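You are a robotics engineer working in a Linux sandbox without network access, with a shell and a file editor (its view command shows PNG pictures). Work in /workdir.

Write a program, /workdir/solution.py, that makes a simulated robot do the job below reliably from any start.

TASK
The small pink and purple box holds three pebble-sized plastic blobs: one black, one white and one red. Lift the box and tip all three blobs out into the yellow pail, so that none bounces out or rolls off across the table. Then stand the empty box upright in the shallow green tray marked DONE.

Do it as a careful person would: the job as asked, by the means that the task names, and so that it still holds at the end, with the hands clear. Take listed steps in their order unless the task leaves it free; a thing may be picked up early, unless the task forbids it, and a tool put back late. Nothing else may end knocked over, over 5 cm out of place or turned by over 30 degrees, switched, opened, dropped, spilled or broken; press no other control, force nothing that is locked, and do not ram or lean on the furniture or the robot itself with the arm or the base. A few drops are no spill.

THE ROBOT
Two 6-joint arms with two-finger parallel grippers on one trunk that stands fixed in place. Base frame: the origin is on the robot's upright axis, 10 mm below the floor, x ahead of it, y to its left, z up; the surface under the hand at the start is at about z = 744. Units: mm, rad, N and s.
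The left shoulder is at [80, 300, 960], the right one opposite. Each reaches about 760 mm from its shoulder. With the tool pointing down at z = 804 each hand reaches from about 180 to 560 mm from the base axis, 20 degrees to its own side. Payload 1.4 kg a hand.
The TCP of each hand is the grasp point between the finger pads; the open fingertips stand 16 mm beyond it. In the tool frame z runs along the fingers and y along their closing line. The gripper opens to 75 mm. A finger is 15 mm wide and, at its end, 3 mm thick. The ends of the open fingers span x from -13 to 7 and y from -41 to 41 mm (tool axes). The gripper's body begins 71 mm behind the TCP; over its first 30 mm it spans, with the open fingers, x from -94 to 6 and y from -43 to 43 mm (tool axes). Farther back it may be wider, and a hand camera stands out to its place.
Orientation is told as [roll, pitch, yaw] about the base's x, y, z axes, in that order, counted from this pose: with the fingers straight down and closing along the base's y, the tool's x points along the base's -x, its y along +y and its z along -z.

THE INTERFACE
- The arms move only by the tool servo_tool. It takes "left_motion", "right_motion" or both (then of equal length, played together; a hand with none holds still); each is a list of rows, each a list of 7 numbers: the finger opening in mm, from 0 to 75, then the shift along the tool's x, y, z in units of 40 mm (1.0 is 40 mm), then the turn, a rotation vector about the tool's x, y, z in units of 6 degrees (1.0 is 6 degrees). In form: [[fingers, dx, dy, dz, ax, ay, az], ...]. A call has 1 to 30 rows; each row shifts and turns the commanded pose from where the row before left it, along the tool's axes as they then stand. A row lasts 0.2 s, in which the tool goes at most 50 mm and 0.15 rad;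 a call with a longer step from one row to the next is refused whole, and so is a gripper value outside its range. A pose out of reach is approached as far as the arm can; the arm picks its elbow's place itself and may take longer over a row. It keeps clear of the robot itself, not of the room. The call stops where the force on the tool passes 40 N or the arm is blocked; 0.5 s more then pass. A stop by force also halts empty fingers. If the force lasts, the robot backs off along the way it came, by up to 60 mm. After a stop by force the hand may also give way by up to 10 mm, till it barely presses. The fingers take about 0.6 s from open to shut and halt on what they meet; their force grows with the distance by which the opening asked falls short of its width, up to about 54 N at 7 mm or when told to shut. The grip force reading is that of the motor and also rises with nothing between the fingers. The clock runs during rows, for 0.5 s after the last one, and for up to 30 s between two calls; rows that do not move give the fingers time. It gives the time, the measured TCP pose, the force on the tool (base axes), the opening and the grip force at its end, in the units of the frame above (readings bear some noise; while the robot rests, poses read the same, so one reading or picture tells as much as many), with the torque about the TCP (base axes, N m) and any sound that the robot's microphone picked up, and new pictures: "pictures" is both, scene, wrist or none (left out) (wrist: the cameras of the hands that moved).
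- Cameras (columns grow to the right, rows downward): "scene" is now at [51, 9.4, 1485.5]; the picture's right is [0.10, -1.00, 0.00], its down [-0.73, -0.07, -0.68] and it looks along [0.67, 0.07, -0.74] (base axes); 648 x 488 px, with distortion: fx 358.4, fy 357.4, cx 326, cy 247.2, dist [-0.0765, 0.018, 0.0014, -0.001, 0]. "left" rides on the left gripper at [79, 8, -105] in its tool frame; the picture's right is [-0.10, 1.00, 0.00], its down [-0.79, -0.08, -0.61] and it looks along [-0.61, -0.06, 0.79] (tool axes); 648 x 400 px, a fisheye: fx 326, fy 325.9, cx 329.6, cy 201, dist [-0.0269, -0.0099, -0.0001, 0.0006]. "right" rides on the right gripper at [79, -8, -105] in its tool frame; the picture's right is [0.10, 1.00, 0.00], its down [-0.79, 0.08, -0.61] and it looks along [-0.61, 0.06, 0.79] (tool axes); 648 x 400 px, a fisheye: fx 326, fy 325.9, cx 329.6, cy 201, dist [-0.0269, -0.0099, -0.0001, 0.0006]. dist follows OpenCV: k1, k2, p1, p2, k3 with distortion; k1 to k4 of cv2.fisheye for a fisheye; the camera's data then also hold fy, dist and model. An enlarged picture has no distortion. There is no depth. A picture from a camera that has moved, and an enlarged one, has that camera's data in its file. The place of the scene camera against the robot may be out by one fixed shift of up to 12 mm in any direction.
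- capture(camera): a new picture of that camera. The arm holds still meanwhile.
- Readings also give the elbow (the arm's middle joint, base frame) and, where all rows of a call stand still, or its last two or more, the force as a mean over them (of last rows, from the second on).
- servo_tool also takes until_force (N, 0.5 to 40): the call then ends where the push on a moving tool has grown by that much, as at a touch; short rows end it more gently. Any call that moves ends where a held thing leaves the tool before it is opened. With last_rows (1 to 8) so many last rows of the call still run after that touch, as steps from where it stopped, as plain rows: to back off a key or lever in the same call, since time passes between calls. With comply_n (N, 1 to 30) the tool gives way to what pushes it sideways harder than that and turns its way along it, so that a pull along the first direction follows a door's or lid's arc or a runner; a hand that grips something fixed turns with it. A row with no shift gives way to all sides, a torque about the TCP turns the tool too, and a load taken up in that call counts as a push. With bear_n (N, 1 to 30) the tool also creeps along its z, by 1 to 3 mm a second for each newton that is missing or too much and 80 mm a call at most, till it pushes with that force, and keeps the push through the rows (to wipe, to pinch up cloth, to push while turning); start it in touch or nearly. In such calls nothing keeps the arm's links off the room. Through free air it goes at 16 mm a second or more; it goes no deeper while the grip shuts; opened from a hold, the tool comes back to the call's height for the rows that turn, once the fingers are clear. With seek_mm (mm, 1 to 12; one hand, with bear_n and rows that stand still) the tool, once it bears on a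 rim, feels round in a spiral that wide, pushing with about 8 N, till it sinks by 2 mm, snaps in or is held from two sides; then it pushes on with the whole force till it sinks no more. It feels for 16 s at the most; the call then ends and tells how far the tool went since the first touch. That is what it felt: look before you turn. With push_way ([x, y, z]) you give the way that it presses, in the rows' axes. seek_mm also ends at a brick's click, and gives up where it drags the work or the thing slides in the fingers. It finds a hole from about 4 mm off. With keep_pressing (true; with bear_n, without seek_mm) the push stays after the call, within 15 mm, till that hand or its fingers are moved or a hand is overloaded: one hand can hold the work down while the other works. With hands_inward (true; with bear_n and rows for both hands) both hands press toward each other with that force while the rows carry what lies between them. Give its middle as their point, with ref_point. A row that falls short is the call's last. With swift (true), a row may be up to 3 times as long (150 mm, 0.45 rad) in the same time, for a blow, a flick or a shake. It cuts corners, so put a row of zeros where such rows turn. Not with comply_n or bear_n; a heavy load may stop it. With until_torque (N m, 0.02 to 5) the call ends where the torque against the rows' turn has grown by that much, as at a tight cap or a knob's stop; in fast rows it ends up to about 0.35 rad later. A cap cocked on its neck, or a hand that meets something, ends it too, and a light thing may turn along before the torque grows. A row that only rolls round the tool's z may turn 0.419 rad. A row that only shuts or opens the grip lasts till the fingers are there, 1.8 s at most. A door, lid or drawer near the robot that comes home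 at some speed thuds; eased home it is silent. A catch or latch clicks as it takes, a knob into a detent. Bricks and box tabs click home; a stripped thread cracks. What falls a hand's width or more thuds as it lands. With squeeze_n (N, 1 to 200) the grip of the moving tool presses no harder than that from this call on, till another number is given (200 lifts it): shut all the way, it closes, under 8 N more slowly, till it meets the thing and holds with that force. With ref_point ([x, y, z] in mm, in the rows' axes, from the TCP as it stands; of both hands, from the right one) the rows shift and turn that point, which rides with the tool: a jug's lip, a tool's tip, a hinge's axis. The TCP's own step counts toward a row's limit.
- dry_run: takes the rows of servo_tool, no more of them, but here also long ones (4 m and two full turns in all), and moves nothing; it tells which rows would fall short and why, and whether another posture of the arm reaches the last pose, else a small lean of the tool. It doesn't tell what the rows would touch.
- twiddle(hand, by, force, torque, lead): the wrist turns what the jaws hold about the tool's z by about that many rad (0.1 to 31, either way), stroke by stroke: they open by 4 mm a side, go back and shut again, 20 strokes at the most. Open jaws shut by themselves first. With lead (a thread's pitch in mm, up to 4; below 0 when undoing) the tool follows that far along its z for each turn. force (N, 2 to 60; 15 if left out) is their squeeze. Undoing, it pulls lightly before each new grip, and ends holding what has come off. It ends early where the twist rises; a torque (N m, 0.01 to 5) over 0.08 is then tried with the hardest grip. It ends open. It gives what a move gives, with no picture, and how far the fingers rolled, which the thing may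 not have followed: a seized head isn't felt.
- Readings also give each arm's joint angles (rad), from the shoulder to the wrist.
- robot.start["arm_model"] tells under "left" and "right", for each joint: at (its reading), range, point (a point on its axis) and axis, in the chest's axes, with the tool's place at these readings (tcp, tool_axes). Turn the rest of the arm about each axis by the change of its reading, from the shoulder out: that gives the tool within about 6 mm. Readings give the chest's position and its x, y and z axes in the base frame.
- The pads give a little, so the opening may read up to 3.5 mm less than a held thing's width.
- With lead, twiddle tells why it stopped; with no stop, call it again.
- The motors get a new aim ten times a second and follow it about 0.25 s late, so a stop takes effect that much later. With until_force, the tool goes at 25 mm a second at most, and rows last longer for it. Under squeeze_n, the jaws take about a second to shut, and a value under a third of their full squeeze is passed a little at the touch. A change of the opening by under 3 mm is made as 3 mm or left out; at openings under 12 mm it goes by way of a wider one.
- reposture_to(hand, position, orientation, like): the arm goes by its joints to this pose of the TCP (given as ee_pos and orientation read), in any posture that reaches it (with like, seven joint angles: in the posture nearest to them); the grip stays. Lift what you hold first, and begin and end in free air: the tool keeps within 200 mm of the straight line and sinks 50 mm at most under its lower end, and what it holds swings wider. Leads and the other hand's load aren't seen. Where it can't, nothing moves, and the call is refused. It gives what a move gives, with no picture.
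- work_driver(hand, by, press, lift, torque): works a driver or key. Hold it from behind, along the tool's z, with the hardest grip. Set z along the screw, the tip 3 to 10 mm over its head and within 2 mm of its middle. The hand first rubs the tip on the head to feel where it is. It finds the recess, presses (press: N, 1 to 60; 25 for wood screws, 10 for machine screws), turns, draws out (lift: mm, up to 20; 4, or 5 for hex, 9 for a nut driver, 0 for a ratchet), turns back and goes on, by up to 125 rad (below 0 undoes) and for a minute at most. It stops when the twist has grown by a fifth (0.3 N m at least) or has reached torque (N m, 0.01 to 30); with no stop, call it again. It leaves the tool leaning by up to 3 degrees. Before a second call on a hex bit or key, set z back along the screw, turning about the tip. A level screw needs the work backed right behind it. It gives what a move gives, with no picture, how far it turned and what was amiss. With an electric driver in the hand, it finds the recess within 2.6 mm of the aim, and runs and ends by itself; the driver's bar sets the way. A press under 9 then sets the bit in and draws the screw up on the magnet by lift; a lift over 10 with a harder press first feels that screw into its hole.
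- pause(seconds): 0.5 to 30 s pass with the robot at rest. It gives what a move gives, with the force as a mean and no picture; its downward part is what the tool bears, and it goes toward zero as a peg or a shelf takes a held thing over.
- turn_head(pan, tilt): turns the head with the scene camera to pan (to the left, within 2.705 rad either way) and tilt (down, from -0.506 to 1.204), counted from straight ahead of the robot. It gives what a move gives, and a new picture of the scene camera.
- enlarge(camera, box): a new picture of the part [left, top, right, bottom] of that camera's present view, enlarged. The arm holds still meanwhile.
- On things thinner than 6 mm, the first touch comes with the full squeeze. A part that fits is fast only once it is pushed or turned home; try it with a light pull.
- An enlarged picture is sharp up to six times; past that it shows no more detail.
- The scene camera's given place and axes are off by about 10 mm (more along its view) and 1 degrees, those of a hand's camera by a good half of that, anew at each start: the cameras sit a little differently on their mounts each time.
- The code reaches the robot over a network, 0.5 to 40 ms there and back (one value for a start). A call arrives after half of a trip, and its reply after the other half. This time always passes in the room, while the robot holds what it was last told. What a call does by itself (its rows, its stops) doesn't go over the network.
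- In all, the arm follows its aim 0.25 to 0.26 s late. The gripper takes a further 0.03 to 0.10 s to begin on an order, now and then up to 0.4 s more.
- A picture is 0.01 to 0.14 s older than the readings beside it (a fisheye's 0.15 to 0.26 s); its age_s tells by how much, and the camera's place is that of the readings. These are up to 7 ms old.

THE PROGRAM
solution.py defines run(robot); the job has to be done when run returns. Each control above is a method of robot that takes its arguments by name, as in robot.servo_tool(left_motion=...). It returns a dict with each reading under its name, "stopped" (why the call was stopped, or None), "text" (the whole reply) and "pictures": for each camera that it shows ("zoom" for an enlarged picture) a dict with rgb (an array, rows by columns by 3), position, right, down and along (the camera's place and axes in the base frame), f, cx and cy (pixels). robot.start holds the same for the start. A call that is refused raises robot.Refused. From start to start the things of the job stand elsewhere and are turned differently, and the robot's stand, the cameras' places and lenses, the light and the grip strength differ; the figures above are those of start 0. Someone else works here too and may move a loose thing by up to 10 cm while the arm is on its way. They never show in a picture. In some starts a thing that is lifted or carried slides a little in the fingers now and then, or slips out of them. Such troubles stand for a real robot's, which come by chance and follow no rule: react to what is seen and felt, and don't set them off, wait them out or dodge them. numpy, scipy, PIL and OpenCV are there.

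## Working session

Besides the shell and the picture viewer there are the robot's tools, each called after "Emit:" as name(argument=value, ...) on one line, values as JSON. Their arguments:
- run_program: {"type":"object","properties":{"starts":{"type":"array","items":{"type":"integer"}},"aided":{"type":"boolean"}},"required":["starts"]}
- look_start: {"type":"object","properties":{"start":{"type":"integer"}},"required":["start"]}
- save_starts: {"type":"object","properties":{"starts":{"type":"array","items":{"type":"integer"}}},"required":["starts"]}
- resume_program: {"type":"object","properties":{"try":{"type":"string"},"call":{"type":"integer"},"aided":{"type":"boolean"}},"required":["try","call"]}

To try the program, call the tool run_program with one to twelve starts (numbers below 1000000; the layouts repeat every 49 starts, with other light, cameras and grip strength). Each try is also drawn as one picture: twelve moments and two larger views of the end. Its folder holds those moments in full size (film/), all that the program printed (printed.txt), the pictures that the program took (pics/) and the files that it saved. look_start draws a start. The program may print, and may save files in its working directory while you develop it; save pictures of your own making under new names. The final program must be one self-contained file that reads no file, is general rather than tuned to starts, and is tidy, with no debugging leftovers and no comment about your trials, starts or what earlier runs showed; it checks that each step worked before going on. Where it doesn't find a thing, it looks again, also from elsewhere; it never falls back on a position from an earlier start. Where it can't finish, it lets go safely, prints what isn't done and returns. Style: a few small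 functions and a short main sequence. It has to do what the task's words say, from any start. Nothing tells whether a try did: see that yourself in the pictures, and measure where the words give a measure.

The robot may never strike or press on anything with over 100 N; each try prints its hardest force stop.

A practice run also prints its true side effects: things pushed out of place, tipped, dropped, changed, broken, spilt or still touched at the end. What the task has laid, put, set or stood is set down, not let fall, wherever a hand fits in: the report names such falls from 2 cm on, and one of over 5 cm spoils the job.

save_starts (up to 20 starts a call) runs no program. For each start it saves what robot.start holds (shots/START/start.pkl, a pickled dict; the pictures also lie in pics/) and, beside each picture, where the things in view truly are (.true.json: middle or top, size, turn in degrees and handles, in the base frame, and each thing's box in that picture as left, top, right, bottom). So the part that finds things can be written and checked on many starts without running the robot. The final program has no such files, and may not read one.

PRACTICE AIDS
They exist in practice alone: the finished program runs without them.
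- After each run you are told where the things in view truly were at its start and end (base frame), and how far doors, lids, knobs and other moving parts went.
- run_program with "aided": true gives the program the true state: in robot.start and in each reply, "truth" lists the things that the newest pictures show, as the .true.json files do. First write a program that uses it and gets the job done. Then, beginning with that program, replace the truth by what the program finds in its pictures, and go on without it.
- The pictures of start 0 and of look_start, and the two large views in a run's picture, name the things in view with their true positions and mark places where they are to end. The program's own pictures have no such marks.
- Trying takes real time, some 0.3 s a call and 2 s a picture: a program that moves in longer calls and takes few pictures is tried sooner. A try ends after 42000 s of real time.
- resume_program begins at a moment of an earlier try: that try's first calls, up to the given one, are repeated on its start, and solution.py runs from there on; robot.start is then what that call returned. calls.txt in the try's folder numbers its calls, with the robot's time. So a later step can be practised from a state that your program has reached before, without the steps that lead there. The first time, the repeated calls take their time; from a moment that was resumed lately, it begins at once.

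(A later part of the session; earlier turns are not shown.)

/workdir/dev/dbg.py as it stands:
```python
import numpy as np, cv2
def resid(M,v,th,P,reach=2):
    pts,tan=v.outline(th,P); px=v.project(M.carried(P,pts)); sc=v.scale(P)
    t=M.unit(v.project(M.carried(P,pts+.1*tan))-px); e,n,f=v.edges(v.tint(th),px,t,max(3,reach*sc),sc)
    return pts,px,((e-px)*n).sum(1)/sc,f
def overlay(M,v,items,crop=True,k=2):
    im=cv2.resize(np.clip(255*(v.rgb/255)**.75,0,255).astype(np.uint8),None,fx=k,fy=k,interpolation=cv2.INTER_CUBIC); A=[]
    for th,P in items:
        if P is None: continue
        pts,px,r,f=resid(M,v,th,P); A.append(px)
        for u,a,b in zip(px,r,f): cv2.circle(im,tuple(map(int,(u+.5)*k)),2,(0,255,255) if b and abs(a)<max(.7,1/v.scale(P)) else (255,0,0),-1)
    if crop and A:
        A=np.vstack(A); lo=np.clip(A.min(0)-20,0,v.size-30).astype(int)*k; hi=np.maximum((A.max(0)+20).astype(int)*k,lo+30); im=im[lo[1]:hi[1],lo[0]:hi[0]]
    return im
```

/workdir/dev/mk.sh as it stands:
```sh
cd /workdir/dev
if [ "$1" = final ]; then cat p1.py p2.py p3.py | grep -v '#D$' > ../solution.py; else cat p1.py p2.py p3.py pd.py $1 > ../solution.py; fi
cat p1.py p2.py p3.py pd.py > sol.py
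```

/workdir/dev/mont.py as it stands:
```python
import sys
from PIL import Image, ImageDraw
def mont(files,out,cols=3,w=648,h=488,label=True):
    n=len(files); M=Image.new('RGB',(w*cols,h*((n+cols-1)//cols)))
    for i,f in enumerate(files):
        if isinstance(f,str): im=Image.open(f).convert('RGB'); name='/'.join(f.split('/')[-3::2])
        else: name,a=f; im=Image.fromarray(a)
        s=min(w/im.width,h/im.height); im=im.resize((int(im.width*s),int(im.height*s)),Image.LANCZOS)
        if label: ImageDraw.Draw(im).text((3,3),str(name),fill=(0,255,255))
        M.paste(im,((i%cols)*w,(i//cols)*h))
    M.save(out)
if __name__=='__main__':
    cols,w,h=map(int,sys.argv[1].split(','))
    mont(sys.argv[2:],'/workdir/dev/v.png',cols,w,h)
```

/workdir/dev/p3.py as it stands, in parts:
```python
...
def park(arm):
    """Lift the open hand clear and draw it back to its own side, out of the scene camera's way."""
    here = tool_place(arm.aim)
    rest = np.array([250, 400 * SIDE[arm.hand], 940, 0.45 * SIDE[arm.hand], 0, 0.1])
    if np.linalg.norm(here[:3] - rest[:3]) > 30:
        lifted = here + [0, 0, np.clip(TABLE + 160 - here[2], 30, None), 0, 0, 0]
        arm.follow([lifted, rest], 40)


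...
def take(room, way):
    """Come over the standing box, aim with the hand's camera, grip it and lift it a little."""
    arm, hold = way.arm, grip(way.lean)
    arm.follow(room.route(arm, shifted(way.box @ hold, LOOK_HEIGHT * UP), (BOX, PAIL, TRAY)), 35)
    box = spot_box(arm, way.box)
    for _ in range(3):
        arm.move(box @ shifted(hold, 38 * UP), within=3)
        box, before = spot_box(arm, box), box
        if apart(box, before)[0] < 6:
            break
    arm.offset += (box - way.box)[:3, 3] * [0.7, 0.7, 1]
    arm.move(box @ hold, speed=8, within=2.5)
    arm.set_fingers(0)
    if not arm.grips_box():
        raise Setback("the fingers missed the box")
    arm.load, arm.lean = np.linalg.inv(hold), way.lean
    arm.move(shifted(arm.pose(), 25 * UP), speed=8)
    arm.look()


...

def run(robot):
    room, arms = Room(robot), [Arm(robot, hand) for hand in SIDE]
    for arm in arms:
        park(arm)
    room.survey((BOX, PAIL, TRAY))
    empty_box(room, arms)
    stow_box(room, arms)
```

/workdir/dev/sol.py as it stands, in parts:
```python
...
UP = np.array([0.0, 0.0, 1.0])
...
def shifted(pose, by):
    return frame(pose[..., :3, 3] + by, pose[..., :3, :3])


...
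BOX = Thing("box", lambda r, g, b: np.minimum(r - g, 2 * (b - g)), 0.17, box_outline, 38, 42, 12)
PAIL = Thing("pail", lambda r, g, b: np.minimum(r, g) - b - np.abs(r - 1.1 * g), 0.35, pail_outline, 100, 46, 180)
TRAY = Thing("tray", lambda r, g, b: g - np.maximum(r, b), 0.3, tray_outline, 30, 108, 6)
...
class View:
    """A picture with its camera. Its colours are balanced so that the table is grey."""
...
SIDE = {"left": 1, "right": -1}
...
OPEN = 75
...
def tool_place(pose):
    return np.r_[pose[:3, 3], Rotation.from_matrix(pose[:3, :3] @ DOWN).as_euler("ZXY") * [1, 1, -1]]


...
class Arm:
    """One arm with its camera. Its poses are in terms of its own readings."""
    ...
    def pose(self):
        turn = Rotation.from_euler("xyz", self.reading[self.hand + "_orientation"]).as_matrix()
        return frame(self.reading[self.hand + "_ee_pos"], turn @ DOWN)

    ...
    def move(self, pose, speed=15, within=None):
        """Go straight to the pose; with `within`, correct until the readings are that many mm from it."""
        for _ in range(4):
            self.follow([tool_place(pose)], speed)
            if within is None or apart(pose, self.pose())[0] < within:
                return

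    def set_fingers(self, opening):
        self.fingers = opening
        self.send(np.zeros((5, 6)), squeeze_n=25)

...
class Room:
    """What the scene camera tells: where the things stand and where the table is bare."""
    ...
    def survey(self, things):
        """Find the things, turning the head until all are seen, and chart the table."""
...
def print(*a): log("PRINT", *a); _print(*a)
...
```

Emit:
run_program(starts=[0], aided=true)

```text
start 0: the program ran to its end; ended at 30 s after 16 calls; force stops 0; side effects: none; picture: runs/008_start0/film.png
truly, at the start (base frame, mm): small printed box middle [499.0, 266.0, 763.0], turned 2.0 degrees; small pail middle [658.0, 13.0, 795.0], turned 116.0 degrees; purge blob middle [500.0, 266.0, 755.0], turned -88.0 degrees; purge blob middle [523.0, 267.0, 755.0], turned -88.0 degrees; purge blob middle [479.0, 265.0, 755.0], turned -88.0 degrees; print tray middle [434.0, -219.0, 759.0], turned 98.0 degrees; open printer console cover middle [514.0, 405.0, 831.0], turned to -0.0 degrees (shut 0.0, open 150.0); open printer start button middle [536.0, 378.0, 816.0], slid to -0.0 (shut 0.0, open 3.0); open printer stop button middle [536.0, 378.0, 789.0], slid to -0.0 (shut 0.0, open 3.0); doll shoe middle [649.0, 354.0, 780.0], turned -88.0 degrees; green flexi lizard second link middle [655.0, -296.0, 750.0], turned to -0.0 degrees (shut 0.0, open 28.0); green flexi lizard first link middle [656.0, -317.0, 750.0], turned to 0.0 degrees (shut 0.0, open 28.0); green flexi lizard third link middle [655.0, -275.0, 749.0], turned to -0.0 degrees (shut 0.0, open 28.0); flexi lizard middle [657.0, -346.0, 753.0], turned -88.0 degrees; green flexi lizard fourth link middle [654.0, -254.0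, 749.0], turned to 0.0 degrees (shut 0.0, open 28.0); green flexi lizard fifth link middle [654.0, -233.0, 748.0], turned to -0.0 degrees (shut 0.0, open 28.0)
truly, at the end (base frame, mm): small printed box middle [525.0, 142.0, 763.0], turned -113.0 degrees; small pail middle [658.0, 13.0, 795.0], turned 116.0 degrees; purge blob middle [523.0, 143.0, 755.0], turned 160.0 degrees; purge blob middle [514.0, 122.0, 755.0], turned 159.0 degrees; purge blob middle [530.0, 163.0, 755.0], turned 158.0 degrees; print tray middle [434.0, -219.0, 759.0], turned 98.0 degrees; small pail wire handle middle [681.0, 24.0, 801.0], turned to -0.0 degrees (shut 0.0, open 138.0); blue fidget spinner ball bearing middle [766.0, 44.0, 756.0], slid to 0.0 (shut 0.0, open 7.0); open printer console cover middle [514.0, 405.0, 831.0], turned to -0.0 degrees (shut 0.0, open 150.0); fidget spinner middle [772.0, 44.0, 749.0], turned -88.0 degrees; printed tray middle [679.0, 358.0, 775.0], turned -82.0 degrees; red fidget spinner ball bearing middle [768.0, -41.0, 756.0], slid to 0.0 (shut 0.0, open 7.0); fidget spinner middle [775.0, -41.0, 749.0], turned -88.0 degrees; yellow fidget spinner ball bearing middle [771.0, -126.0, 756.0], slid to 0.0 (shut 0.0, open 7.0); fidget spinner middle [777.0, -126.0, 749.0], turned -88.0 degrees; green flexi lizard fifth link middle [654.0, -233.0, 748.0], turned to -0.0 degrees (shut 0.0, open 28.0)
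truly, parts that move: open printer console cover turns from 0 (shut) to 150 (open) degrees: -0 at the start, -0 to -0 on the way, -0 at the end; open printer start button slides from 0 (shut) to 3 (open) mm: -0 at the start, -0 to -0 on the way, -0 at the end; open printer stop button slides from 0 (shut) to 3 (open) mm: -0 at the start, -0 to -0 on the way, -0 at the end; green flexi lizard second link turns from 0 (shut) to 28 (open) degrees: -0 at the start, -0 to -0 on the way, -0 at the end; green flexi lizard first link turns from 0 (shut) to 28 (open) degrees: 0 at the start, 0 to 0 on the way, 0 at the end; green flexi lizard third link turns from 0 (shut) to 28 (open) degrees: -0 at the start, -0 to -0 on the way, -0 at the end; green flexi lizard fourth link turns from 0 (shut) to 28 (open) degrees: 0 at the start, 0 to 0 on the way, 0 at the end; green flexi lizard fifth link turns from 0 (shut) to 28 (open) degrees: -0 at the start, -0 to -0 on the way, -0 at the end
le "solution.py", line 400, in follow
    stopped = self.send(np.c_[steps[:, :3, 3], Rotation.from_matrix(steps[:, :3, :3]).as_rotvec()], **options)
  File "solution.py", line 385, in send
    raise Setback("the box slipped out of the fingers")
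<run_path>.Setback: the box slipped out of the fingers
```

```bash
cd /workdir && cat runs/008_start0/log.txt; cat runs/008_start0/calls.txt | cut -c1-200
```

```text
[0] mount left fingers [401.6 294.6 884.3] fit=0.85 d=[ 4.9 -6.2 -1.3] r=[-0.2  0.4  0.2]
[0] mount right fingers [ 405.8 -309.6  884.5] fit=0.42 d=[ 8.  -6.1  0.1] r=[-0.1  0.1  0.1]
[3] scene box [512.  268.8 773.8] fit=0.95 
[3] scene pail [663.4   7.  840.7] fit=0.79 
[3] scene tray [ 436.1 -224.4  762.7] fit=1.00 
[4] ways [('l', -15, 1.6), ('r', -15, 1.7)]
[4] take left 10 0.0 direct 350.8 relay 2.5
[4] route left 0.0 0.0 0.0 0.5 0.7 0.0
[6] mount left fingers [514.7 265.2 834.4] fit=0.61 d=[ 5.1 -5.8 -0.2] r=[-0.2  0.3  0.1]
[6] box box [498.6 268.3 779.4] fit=1.00 d=[-13.9  -0.9   6.4] r=[ 1.4  1.4 -4.1]
[9] mount left fingers [502.9 260.3 802.3] fit=0.67 d=[ 4.5 -6.1 -0.8] r=[-0.3  0.3  0.2]
[9] box box [499.4 267.5 780. ] fit=1.00 d=[ 0.8 -0.8  0.6] r=[ 0. -0. -0.]
[14] load box [491.8 268.9 788.8] fit=0.86 d=[ 1.1 -0.2  1.2] r=[-0.4  0.1  0.1]
[15] ways [('l', -15, 1.6), ('r', -15, 1.7)]
[15] route left 0.0 0.0 0.0 0.5 0.7 0.1
[16] STOPPED stopped in row 27 (left hand): the held thing left the tool; the commanded pose is now the measured one
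[16] Traceback (most recent call last):
  File "solution.py", line 830, in run
    try: _run(_Spy(robot))
         ~~~~^^^^^^^^^^^^^
  File "solution.py", line 799, in run
    empty_box(room, arms)
    ~~~~~~~~~^^^^^^^^^^^^
  File "solution.py", line 759, in empty_box
    way = fetch(room, arms, ways_to_pour)
  File "solution.py", line 742, in fetch
    set_down(room, way_to_relay(room, [Way(0, holder, holder.lean, holder.pose())], ways))
    ~~~~~~~~^^^^^^^^^^^^^^^^^^^^^^^^^^^^^^^^^^^^^^^^^^^^^^^^^^^^^^^^^^^^^^^^^^^^^^^^^^^^^^
  File "solution.py", line 724, in set_down
    arm.follow(room.route(arm, shifted(arm.holding_at(way.box), 25 * UP), (PAIL, TRAY)), 25)
    ~~~~~~~~~~^^^^^^^^^^^^^^^^^^^^^^^^^^^^^^^^^^^^^^^^^^^^^^^^^^^^^^^^^^^^^^^^^^^^^^^^^^^^^^
  File "solution.py", line 400, in follow
    stopped = self.send(np.c_[steps[:, :3, 3], Rotation.from_matrix(steps[:, :3, :3]).as_rotvec()], **options)
  File "solution.py", line 385, in send
    raise Setback("the box slipped out of the fingers")
<run_path>.Setback: the box slipped out of the fingers

1 2.3 s servo_tool
2 4.4 s servo_tool
3 5.5 s turn_head
4 6.3 s capture
5 10.1 s servo_tool
6 10.9 s servo_tool
7 12.5 s servo_tool
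8 13.7 s servo_tool
9 14.4 s servo_tool
10 16.5 s servo_tool
11 17.6 s servo_tool
12 20.4 s servo_tool
13 21.9 s servo_tool
14 22.7 s servo_tool
15 22.7 s capture
16 30.1 s servo_tool
```

View /workdir/runs/008_start0/film.png

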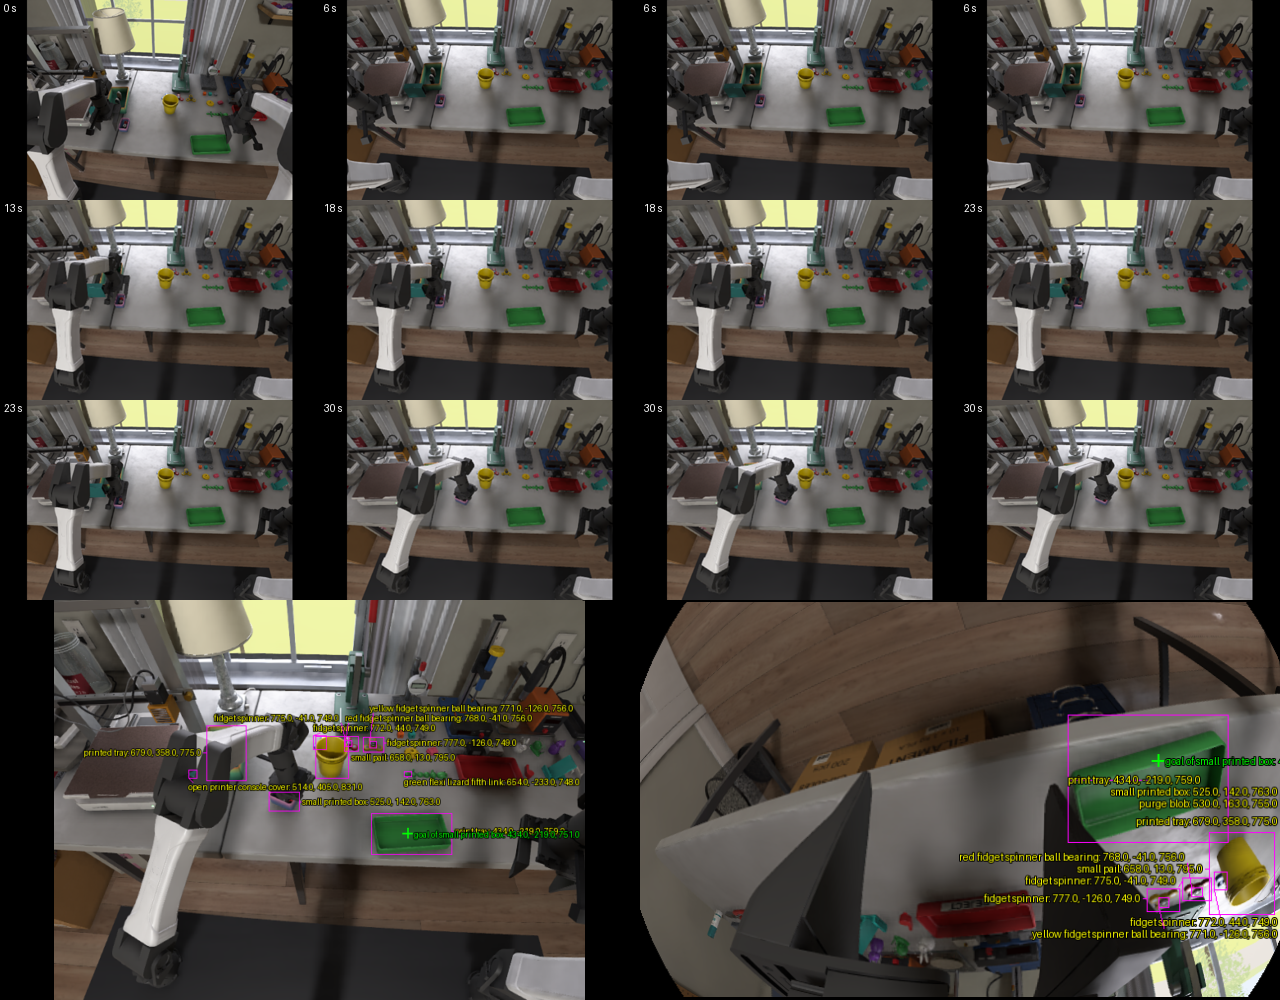

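```bash
cd /workdir && cat > dev/calls.py <<'E'
import pickle,sys,numpy as np,glob
np.set_printoptions(precision=1,suppress=True,linewidth=200)
d=sys.argv[1]; lo=int(sys.argv[2]) if len(sys.argv)>2 else 0; hi=int(sys.argv[3]) if len(sys.argv)>3 else 999
R,C=pickle.load(open(glob.glob(f'/workdir/runs/{d}/rec.pkl')[0],'rb'))
for i,(n,k,r) in enumerate(C,1):
    if not lo<=i<=hi: continue
    h='left' if 'left_motion' in k else 'right' if 'right_motion' in k else None
    if not h: print(i,n); continue
    m=np.array(k[h+'_motion'])
    tb=[t for t in r.get('truth',[]) if t['name']=='small printed box']
    print(i,h[0],len(m),'f',int(m[0,0]),np.array(r[h+'_ee_pos']),np.degrees(r[h+'_orientation']),'F',np.array(r[h+'_force']),'o',r[h+'_opening'],r[h+'_grasp_force'],(r['stopped'] or '')[:60],r.get('heard') or '',tb[0]['centre'] if tb else '')
E
python3 dev/calls.py 008_start0
```

```text
1 l 8 f 75 [252.4 401.2 941.1] [ 0.2 -5.9 25.8] F [ 0.8 -0.2  0.5] o 74.9 0.1   [499.0, 266.0, 763.0]
2 r 8 f 75 [ 251.7 -401.5  939.8] [ -0.2  -5.9 -25.5] F [ 3.1 -0.3  0.9] o 74.9 0.1   [499.0, 266.0, 763.0]
3 turn_head
4 capture
5 l 11 f 75 [509.6 271.  834.5] [ -0.3 -10.4   1.3] F [-7.   0.3 -0.3] o 74.9 0.0   [499.0, 266.0, 763.0]
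6 l 1 f 75 [509.6 271.  834.6] [ -0.3 -10.4   1.3] F [-4.8  0.5  0.1] o 74.9 0.2   [499.0, 266.0, 763.0]
7 l 5 f 75 [502.5 265.7 808.4] [ 1.  -8.7 -3.3] F [-2.9 -0.2  2.3] o 74.9 0.0   [499.0, 266.0, 763.0]
8 l 3 f 75 [498.4 266.4 803.1] [ 1.  -8.4 -3.5] F [1.1 0.8 0.5] o 74.9 0.0   [499.0, 266.0, 763.0]
9 l 1 f 75 [498.4 266.4 803.1] [ 1.  -8.4 -3.5] F [ 1.8 -0.4  0.2] o 74.9 0.0   [499.0, 266.0, 763.0]
10 l 7 f 75 [500.3 267.1 772.1] [ 1.6 -8.7 -3.8] F [-0.2 -0.3  1.6] o 74.9 0.0   [499.0, 266.0, 763.0]
11 l 3 f 75 [499.2 267.5 768.7] [ 1.6 -8.6 -3.9] F [0.4 0.8 2.2] o 74.9 0.1   [499.0, 266.0, 763.0]
12 l 5 f 0 [498.5 268.2 766.7] [ 1.8 -8.7 -3.9] F [-1.4 -0.2  1.8] o 49.3 20.8   [500.0, 267.0, 763.0]
13 l 5 f 0 [490.3 269.9 775.9] [ 1.9 -6.9 -3.9] F [ 6.  -0.8 -2.1] o 49.3 20.6   [490.0, 268.0, 772.0]
14 l 1 f 0 [490.1 269.5 775.7] [ 1.9 -6.8 -4. ] F [ 1.8  0.4 -1.9] o 49.3 21.1   [490.0, 268.0, 772.0]
15 capture
16 l 27 f 0 [525.2 136.2 800.3] [   1.4   -9.2 -119.9] F [ 7.5 -1.9  0.2] o 32.9 0.0 stopped in row 27 (left hand): the held thing left the tool;  [525.0, 142.0, 763.0]
```

```bash
cd /workdir && python3 - <<'E'
s=open('dev/p3.py').read()
s=s.replace("    arm.move(shifted(arm.pose(), 25 * UP), speed=8)\n","    arm.move(shifted(arm.pose(), 25 * UP), speed=8, within=8)\n")
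i=s.index("def run(robot):")
s=s[:i]+'''def take_stock(room, arms):
    """Draw the empty hands back and, unless the box is in hand, survey the table afresh."""
    for arm in arms:
        if arm.load is None:
            park(arm)
    if all(arm.load is None for arm in arms):
        room.survey((BOX, PAIL, TRAY))


def persevere(step, room, arms):
    """Try the step until it works, a few times at the most."""
    for _ in range(5):
        try:
            take_stock(room, arms)
            step(room, arms)
            return True
        except (Setback, room.robot.Refused) as setback:
            print("Setback:", setback)
    return False


def run(robot):
    room, arms = Room(robot), [Arm(robot, hand) for hand in SIDE]
    if not persevere(empty_box, room, arms):
        print("Not done: the blobs are not all in the pail, and the box is not in the tray.")
    elif not persevere(stow_box, room, arms):
        print("Not done: the box is not standing in the tray.")
'''
s=s.replace('''    here = tool_place(arm.aim)
    rest =''','''    if arm.fingers != OPEN:
        arm.set_fingers(OPEN)
    here = tool_place(arm.aim)
    rest =''')
open('dev/p3.py','w').write(s)
E
sh dev/mk.sh
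```

```text
(no output)
```

Emit:
run_program(starts=[0,1,2], aided=true)

```text
start 0: the program ran to its end; ended at 214 s after 119 calls; force stops 0; side effects: none; picture: runs/009_start0/film.png
truly, at the start (base frame, mm): small printed box middle [499.0, 266.0, 763.0], turned 2.0 degrees; small pail middle [658.0, 13.0, 795.0], turned 116.0 degrees; purge blob middle [500.0, 266.0, 755.0], turned -88.0 degrees; purge blob middle [523.0, 267.0, 755.0], turned -88.0 degrees; purge blob middle [479.0, 265.0, 755.0], turned -88.0 degrees; print tray middle [434.0, -219.0, 759.0], turned 98.0 degrees; open printer console cover middle [514.0, 405.0, 831.0], turned to -0.0 degrees (shut 0.0, open 150.0); open printer start button middle [536.0, 378.0, 816.0], slid to -0.0 (shut 0.0, open 3.0); open printer stop button middle [536.0, 378.0, 789.0], slid to -0.0 (shut 0.0, open 3.0); doll shoe middle [649.0, 354.0, 780.0], turned -88.0 degrees; green flexi lizard second link middle [655.0, -296.0, 750.0], turned to -0.0 degrees (shut 0.0, open 28.0); green flexi lizard first link middle [656.0, -317.0, 750.0], turned to 0.0 degrees (shut 0.0, open 28.0); green flexi lizard third link middle [655.0, -275.0, 749.0], turned to -0.0 degrees (shut 0.0, open 28.0); flexi lizard middle [657.0, -346.0, 753.0], turned -88.0 degrees; green flexi lizard fourth link middle [654.0, -254.0, 749.0], turned to 0.0 degrees (shut 0.0, open 28.0); green flexi lizard fifth link middle [654.0, -233.0, 748.0], turned to -0.0 degrees (shut 0.0, open 28.0)
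truly, at the end (base frame, mm): small printed box middle [433.0, -213.0, 767.0], turned 98.0 degrees; small pail middle [658.0, 13.0, 795.0], turned 115.0 degrees; print tray middle [434.0, -219.0, 759.0], turned 98.0 degrees; open printer console cover middle [514.0, 405.0, 831.0], turned to -0.0 degrees (shut 0.0, open 150.0); open printer file dial middle [525.0, 422.0, 802.0], turned to 0.0 degrees (shut 0.0, open 120.0); open printer start button middle [536.0, 378.0, 816.0], slid to -0.0 (shut 0.0, open 3.0); open printer stop button middle [536.0, 378.0, 789.0], slid to -0.0 (shut 0.0, open 3.0); build plate middle [576.0, 621.0, 843.0], turned -84.0 degrees; open printer bed middle [583.0, 622.0, 829.0], slid to -0.0 (shut 0.0, open 160.0); open printer print head middle [670.0, 482.0, 975.0], slid to 148.0 (shut 0.0, open 150.0); doll shoe middle [649.0, 354.0, 780.0], turned -88.0 degrees
truly, parts that move: open printer console cover turns from 0 (shut) to 150 (open) degrees: -0 at the start, -0 to -0 on the way, -0 at the end; open printer start button slides from 0 (shut) to 3 (open) mm: -0 at the start, -0 to -0 on the way, -0 at the end; open printer stop button slides from 0 (shut) to 3 (open) mm: -0 at the start, -0 to -0 on the way, -0 at the end; green flexi lizard second link turns from 0 (shut) to 28 (open) degrees: -0 at the start, -0 to -0 on the way, -0 at the end; green flexi lizard first link turns from 0 (shut) to 28 (open) degrees: 0 at the start, 0 to 0 on the way, 0 at the end; green flexi lizard third link turns from 0 (shut) to 28 (open) degrees: -0 at the start, -0 to -0 on the way, -0 at the end; green flexi lizard fourth link turns from 0 (shut) to 28 (open) degrees: 0 at the start, 0 to 0 on the way, 0 at the end; green flexi lizard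 fifth link turns from 0 (shut) to 28 (open) degrees: -0 at the start, -0 to -0 on the way, -0 at the end
Setback: the box slipped out of the fingers

start 1: the program ran to its end; ended at 181 s after 99 calls; force stops 0; side effects: none; picture: runs/009_start1/film.png
truly, at the start (base frame, mm): small printed box middle [476.0, 208.0, 754.0], turned -5.0 degrees; small pail middle [618.0, 102.0, 785.0], turned 154.0 degrees; purge blob middle [476.0, 207.0, 746.0], turned -95.0 degrees; purge blob middle [499.0, 206.0, 746.0], turned -95.0 degrees; purge blob middle [455.0, 209.0, 746.0], turned -95.0 degrees; print tray middle [500.0, -240.0, 750.0], turned 56.0 degrees; open printer console cover middle [506.0, 344.0, 822.0], turned to -0.0 degrees (shut 0.0, open 150.0); open printer start button middle [525.0, 315.0, 807.0], slid to -0.0 (shut 0.0, open 3.0); open printer file dial middle [518.0, 360.0, 793.0], turned to 0.0 degrees (shut 0.0, open 120.0); open printer stop button middle [525.0, 315.0, 780.0], slid to -0.0 (shut 0.0, open 3.0); green flexi lizard fourth link middle [574.0, -327.0, 739.0], turned to 0.0 degrees (shut 0.0, open 28.0); green flexi lizard fifth link middle [576.0, -306.0, 739.0], turned to -0.0 degrees (shut 0.0, open 28.0); green flexi lizard third link middle [572.0, -348.0, 740.0], turned to -0.0 degrees (shut 0.0, open 28.0); green flexi lizard second link middle [571.0, -368.0, 740.0], turned to -0.0 degrees (shut 0.0, open 28.0); green flexi lizard first link middle [569.0, -389.0, 740.0], turned to 0.0 degrees (shut 0.0, open 28.0); flexi lizard middle [567.0, -418.0, 743.0], turned -95.0 degrees
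truly, at the end (base frame, mm): small printed box middle [502.0, -244.0, 758.0], turned -124.0 degrees; small pail middle [618.0, 103.0, 785.0], turned 154.0 degrees; print tray middle [500.0, -240.0, 750.0], turned 56.0 degrees; open printer console cover middle [506.0, 344.0, 822.0], turned to -0.0 degrees (shut 0.0, open 150.0); flexi lizard middle [567.0, -418.0, 743.0], turned -95.0 degrees; green flexi lizard first link middle [569.0, -389.0, 740.0], turned to 0.0 degrees (shut 0.0, open 28.0); green flexi lizard second link middle [571.0, -368.0, 740.0], turned to -0.0 degrees (shut 0.0, open 28.0); green flexi lizard third link middle [572.0, -348.0, 740.0], turned to -0.0 degrees (shut 0.0, open 28.0); green flexi lizard fourth link middle [574.0, -327.0, 739.0], turned to 0.0 degrees (shut 0.0, open 28.0); build plate middle [590.0, 553.0, 834.0], turned -91.0 degrees; green flexi lizard fifth link middle [576.0, -306.0, 739.0], turned to -0.0 degrees (shut 0.0, open 28.0); open printer bed middle [597.0, 553.0, 819.0], slid to -0.0 (shut 0.0, open 160.0); print tray middle [574.0, -572.0, 750.0], turned -95.0 degrees; open printer print head middle [668.0, 404.0, 965.0], slid to 148.0 (shut 0.0, open 150.0); doll shoe middle [635.0, 278.0, 771.0], turned -95.0 degrees
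truly, parts that move: open printer console cover turns from 0 (shut) to 150 (open) degrees: -0 at the start, -0 to -0 on the way, -0 at the end; open printer start button slides from 0 (shut) to 3 (open) mm: -0 at the start, -0 to -0 on the way, -0 at the end; open printer file dial turns from 0 (shut) to 120 (open) degrees: 0 at the start, 0 to 0 on the way, 0 at the end; open printer stop button slides from 0 (shut) to 3 (open) mm: -0 at the start, -0 to -0 on the way, -0 at the end; green flexi lizard fourth link turns from 0 (shut) to 28 (open) degrees: 0 at the start, 0 to 0 on the way, 0 at the end; green flexi lizard fifth link turns from 0 (shut) to 28 (open) degrees: -0 at the start, -0 to -0 on the way, -0 at the end; green flexi lizard third link turns from 0 (shut) to 28 (open) degrees: -0 at the start, -0 to -0 on the way, -0 at the end; green flexi lizard second link turns from 0 (shut) to 28 (open) degrees: -0 at the start, -0 to -0 on the way, -0 at the end
Setback: the box is not where it was

start 2: the program ran to its end; ended at 179 s after 103 calls; force stops 0; side effects: none; picture: runs/009_start2/film.png
truly, at the start (base frame, mm): small printed box middle [498.0, 275.0, 762.0], turned -6.0 degrees; small pail middle [601.0, 143.0, 794.0], turned -124.0 degrees; purge blob middle [498.0, 274.0, 754.0], turned -96.0 degrees; purge blob middle [521.0, 272.0, 754.0], turned -96.0 degrees; purge blob middle [477.0, 276.0, 754.0], turned -96.0 degrees; print tray middle [372.0, -241.0, 758.0], turned -86.0 degrees; open printer console cover middle [531.0, 411.0, 830.0], turned to -0.0 degrees (shut 0.0, open 150.0); open printer start button middle [549.0, 381.0, 815.0], slid to -0.0 (shut 0.0, open 3.0); open printer stop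 button middle [549.0, 381.0, 788.0], slid to -0.0 (shut 0.0, open 3.0); open printer file dial middle [543.0, 426.0, 801.0], turned to 0.0 degrees (shut 0.0, open 120.0); green flexi lizard first link middle [579.0, -324.0, 749.0], turned to 0.0 degrees (shut 0.0, open 28.0); green flexi lizard second link middle [582.0, -303.0, 749.0], turned to -0.0 degrees (shut 0.0, open 28.0); flexi lizard middle [577.0, -353.0, 752.0], turned -96.0 degrees; green flexi lizard third link middle [584.0, -282.0, 748.0], turned to -0.0 degrees (shut 0.0, open 28.0); green flexi lizard fourth link middle [586.0, -262.0, 748.0], turned to 0.0 degrees (shut 0.0, open 28.0); green flexi lizard fifth link middle [588.0, -241.0, 747.0], turned to -0.0 degrees (shut 0.0, open 28.0)
truly, at the end (base frame, mm): small printed box middle [373.0, -180.0, 779.0], turned 94.0 degrees; small pail middle [601.0, 143.0, 794.0], turned -124.0 degrees; print tray middle [372.0, -241.0, 758.0], turned -86.0 degrees; open printer console cover middle [531.0, 411.0, 830.0], turned to -0.0 degrees (shut 0.0, open 150.0); open printer start button middle [549.0, 381.0, 815.0], slid to -0.0 (shut 0.0, open 3.0); open printer file dial middle [543.0, 426.0, 801.0], turned to 0.0 degrees (shut 0.0, open 120.0); open printer stop button middle [549.0, 381.0, 788.0], slid to -0.0 (shut 0.0, open 3.0); flexi lizard middle [577.0, -353.0, 752.0], turned -96.0 degrees; green flexi lizard first link middle [579.0, -324.0, 749.0], turned to 0.0 degrees (shut 0.0, open 28.0); green flexi lizard second link middle [582.0, -303.0, 749.0], turned to -0.0 degrees (shut 0.0, open 28.0); print tray middle [582.0, -507.0, 758.0], turned -96.0 degrees; green flexi lizard third link middle [584.0, -282.0, 748.0], turned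 to -0.0 degrees (shut 0.0, open 28.0); green flexi lizard fourth link middle [586.0, -262.0, 748.0], turned to 0.0 degrees (shut 0.0, open 28.0); green flexi lizard fifth link middle [588.0, -241.0, 747.0], turned to -0.0 degrees (shut 0.0, open 28.0); small pail wire handle middle [579.0, 158.0, 800.0], turned to -0.0 degrees (shut 0.0, open 138.0); doll shoe middle [658.0, 342.0, 779.0], turned -96.0 degrees
truly, parts that move: open printer console cover turns from 0 (shut) to 150 (open) degrees: -0 at the start, -0 to -0 on the way, -0 at the end; open printer start button slides from 0 (shut) to 3 (open) mm: -0 at the start, -0 to -0 on the way, -0 at the end; open printer stop button slides from 0 (shut) to 3 (open) mm: -0 at the start, -0 to -0 on the way, -0 at the end; open printer file dial turns from 0 (shut) to 120 (open) degrees: 0 at the start, 0 to 0 on the way, 0 at the end; green flexi lizard first link turns from 0 (shut) to 28 (open) degrees: 0 at the start, 0 to 0 on the way, 0 at the end; green flexi lizard second link turns from 0 (shut) to 28 (open) degrees: -0 at the start, -0 to -0 on the way, -0 at the end; green flexi lizard third link turns from 0 (shut) to 28 (open) degrees: -0 at the start, -0 to -0 on the way, -0 at the end; green flexi lizard fourth link turns from 0 (shut) to 28 (open) degrees: 0 at the start, 0 to 0 on the way, 0 at the end
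```

```bash
cd /workdir && grep -v "mount\|route" runs/009_start2/log.txt | cut -c1-170
```

```text
[3] scene box [493.3 273.2 769.3] fit=0.95 
[3] scene pail [586.  138.6 840. ] fit=0.98 
[3] scene tray [ 372.6 -247.7  749.5] fit=0.83 
[4] ways [('l', -35, 0.0), ('l', -30, 0.0), ('r', -15, 2.9)]
[4] take left 20 0.3 direct 357.6 relay 1.5
[6] box box [509.8 271.1 786.3] fit=0.79 d=[19.  -0.6 13.3] r=[ 0.1  0.3 -1. ]
[8] box box [503.6 272.1 784.1] fit=1.00 d=[-6.2  1.  -2.2] r=[-0.5 -5.1  0.2]
[12] box box [503.2 274.5 787.8] fit=1.00 d=[-0.4  2.4  3.7] r=[ 0.1 -0.2  0.2]
[19] load box [498.  275.3 807.2] fit=0.93 d=[-1.6 -0.1  0.8] r=[ 0.3 -0.   0.1]
[20] ways [('l', -35, 0.0), ('l', -30, 0.0), ('l', -25, 1.2), ('r', -15, 2.9)]
[22] load box [462.5 169.6 821.5] fit=0.18 d=[ 9.1 15.8 -0.6] r=[-0.2 -0.3 -0.1]
[23] touch stopped in row 7 (left hand): the force on the tool changed by as much as was asked; the commanded pose now lies on the row's line, as far along as the tool go
[24] touch stopped in row 2 (left hand): the force on the tool changed by as much as was asked; the commanded pose now lies on the row's line, as far along as the tool go
[25] touch stopped in row 6 (left hand): the force on the tool changed by as much as was asked; the commanded pose now lies on the row's line, as far along as the tool go
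[29] scene pail [594.1 138.3 832.3] fit=0.52 d=[ 3.6 -1.5 -2.7] r=[ 0.3  0.  -6.1]
[29] ways [('l', -35, 0.0), ('l', -30, 0.0), ('l', -25, 1.2), ('r', -15, 2.9)]
[29] take left -30 0.8 direct 0.8 relay 1.0
[32] box box [453.8 159.  785.9] fit=1.00 d=[ 0.3 -4.7 -1.9] r=[ 0.  -1.6 -0.8]
[36] box box [449.4 157.8 784.9] fit=1.00 d=[-4.4 -1.3 -1. ] r=[-0.6 -1.9  0. ]
[41] load box [444.3 158.8 804.1] fit=0.75 d=[-0.1  0.3 -0.5] r=[-4.  -1.3 -0.3]
[42] ways [('l', -35, 0.0), ('l', -30, 0.0), ('l', -25, 1.5), ('r', -15, 2.8)]
[46] load box [551.4 150.5 936. ] fit=0.67 d=[ 4.2 -1.8 -1.6] r=[ 0.   0.8 -1.8]
[46] pail pail [613.6 137.4 859.8] fit=0.47 d=[17.5 -0.2 12.9] r=[-2.7 -0.7 -0. ]
[50] load box [614.  137.9 924.9] fit=0.78 d=[-0.2  0.2 -0.7] r=[0.9 2.6 0.8]
[50] pail pail [598.9 141.2 864. ] fit=0.83 d=[-14.7   3.8   4.1] r=[ 1.2 -2.8  0. ]
[54] load box [617.8 135.2 915.8] fit=0.53 d=[-0.8  0.1  0.8] r=[ 0.  -0.2  0.7]
[54] pail pail [597.5 139.9 865.1] fit=0.66 d=[-1.4 -1.4  1.1] r=[ 1. -2.  0.]
[59] load box [615.7 134.  916.4] fit=0.63 d=[ 4.3 -2.   1.3] r=[-3.5  0.2  1.9]
[59] pail pail [595.1 139.7 864.3] fit=0.53 d=[-2.4 -0.1 -0.8] r=[-0.7  0.2 -0. ]
[64] HEARD thud, thud
[65] load box [603.7 137.4 918.6] fit=0.21 d=[ 4.5 -0.7 -1.2] r=[1.4 0.3 2.6]
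[67] load box [538.3 158.3 958.4] fit=0.75 d=[-4.8  2.8 -0.4] r=[ 1.8  2.6 -1.6]
[68] ways [('l', 30, 3.8), ('r', 0, 0.2), ('r', 10, 0.0), ('r', 20, 0.2), ('r', 30, 0.4)]
[70] load box [432.6 -47.1 813.2] fit=0.74 d=[-0.1  0.3  0.1] r=[-2.2  0.2 -0. ]
[71] touch stopped in row 7 (left hand): the force on the tool changed by as much as was asked; the commanded pose now lies on the row's line, as far along as the tool go
[72] touch stopped in row 2 (left hand): the force on the tool changed by as much as was asked; the commanded pose now lies on the row's line, as far along as the tool go
[73] touch stopped in row 4 (left hand): the force on the tool changed by as much as was asked; the commanded pose now lies on the row's line, as far along as the tool go
[77] scene pail [592.3 139.8 830.8] fit=0.51 d=[ 2.1  0.6 -4.2] r=[ 0.2  0.  -4.3]
[77] ways [('l', 30, 3.8), ('r', 0, 0.2), ('r', 10, 0.0), ('r', 20, 0.2), ('r', 30, 0.4)]
[77] take right 10 0.1 direct 0.1 relay 0.4
[80] box box [431.8 -20.5 783.5] fit=1.00 d=[ 5.5 11.5 10.5] r=[ 1.6 -2.4  2.1]
[83] box box [431.1 -20.9 783.1] fit=1.00 d=[-0.7 -0.3 -0.3] r=[ 0.4 -0.6 -0.1]
[88] load box [428.9 -22.9 804.8] fit=0.92 d=[-1.1 -2.4 -1.6] r=[-0.  -0.4 -0.6]
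[89] scene tray [ 375.8 -246.8  753. ] fit=0.46 d=[ 10.5  -4.4 -12. ] r=[-0.  -0.   3.3]
[89] ways [('l', 30, 3.8), ('r', 0, 0.2), ('r', 10, 0.0), ('r', 20, 0.2), ('r', 30, 0.4)]
[92] load box [ 373.3 -228.6  862.8] fit=0.87 d=[ 0.4  1.4 -2.2] r=[-2.3  0.5 -0.3]
[92] tray tray [ 371.3 -214.3  773.2] fit=0.56 d=[ 2.6 20.2 -1.9] r=[-0.5  0.4  1. ]
[95] load box [ 371.1 -215.8  825.1] fit=0.86 d=[ 0.2 -0.6 -0.7] r=[-0.1 -0.9  1.1]
[95] tray tray [ 366.1 -176.   773.4] fit=0.66 d=[-5.3 38.2  0.1] r=[-0.1  0.3  0.3]
[97] touch stopped in row 8 (right hand): the force on the tool changed by as much as was asked; the commanded pose now lies on the row's line, as far along as the tool g
[98] touch stopped in row 5 (right hand): the force on the tool changed by as much as was asked; the commanded pose now lies on the row's line, as far along as the tool g
[99] touch stopped in row 5 (right hand): the force on the tool changed by as much as was asked; the commanded pose now lies on the row's line, as far along as the tool g
```

```bash
cd /workdir && cat > dev/show.py <<'E'
"""show.py cols,w,h crop run:tag[:call,call] ..."""
import sys,pickle,glob,numpy as np
sys.path.insert(0,'/workdir/dev')
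import sol as M
from dbg import overlay
from mont import mont
TH={t.name:t for t in (M.BOX,M.PAIL,M.TRAY,M.FINGERS)}
def load(d): return pickle.load(open(sorted(glob.glob(f'/workdir/runs/{d}/rec.pkl'))[-1],'rb'))
def view(rec):
    v=M.View(rec[9],rec[8]); v.eye,v.axes=rec[6],rec[7]; return v
if __name__=='__main__':
    cols,w,h=map(int,sys.argv[1].split(',')); crop=int(sys.argv[2]); L=[]
    for a in sys.argv[3:]:
        p=a.split(':'); R,C=load(p[0])
        for r in R:
            if r[1].startswith(p[1]) and (len(p)<3 or str(r[0]) in p[2].split(',')):
                L.append((f'{p[0]} {r[0]} {r[1]} {r[4]:.2f}',overlay(M,view(r),[(TH[r[2]],r[3])],crop=bool(crop))))
    mont(L,'/workdir/dev/v.png',cols,w,h)
E
python3 dev/show.py 4,486,300 0 009_start0:pail 009_start1:pail 009_start2:pail 009_start0:tray 009_start2:tray
```

```text
(no output)
```

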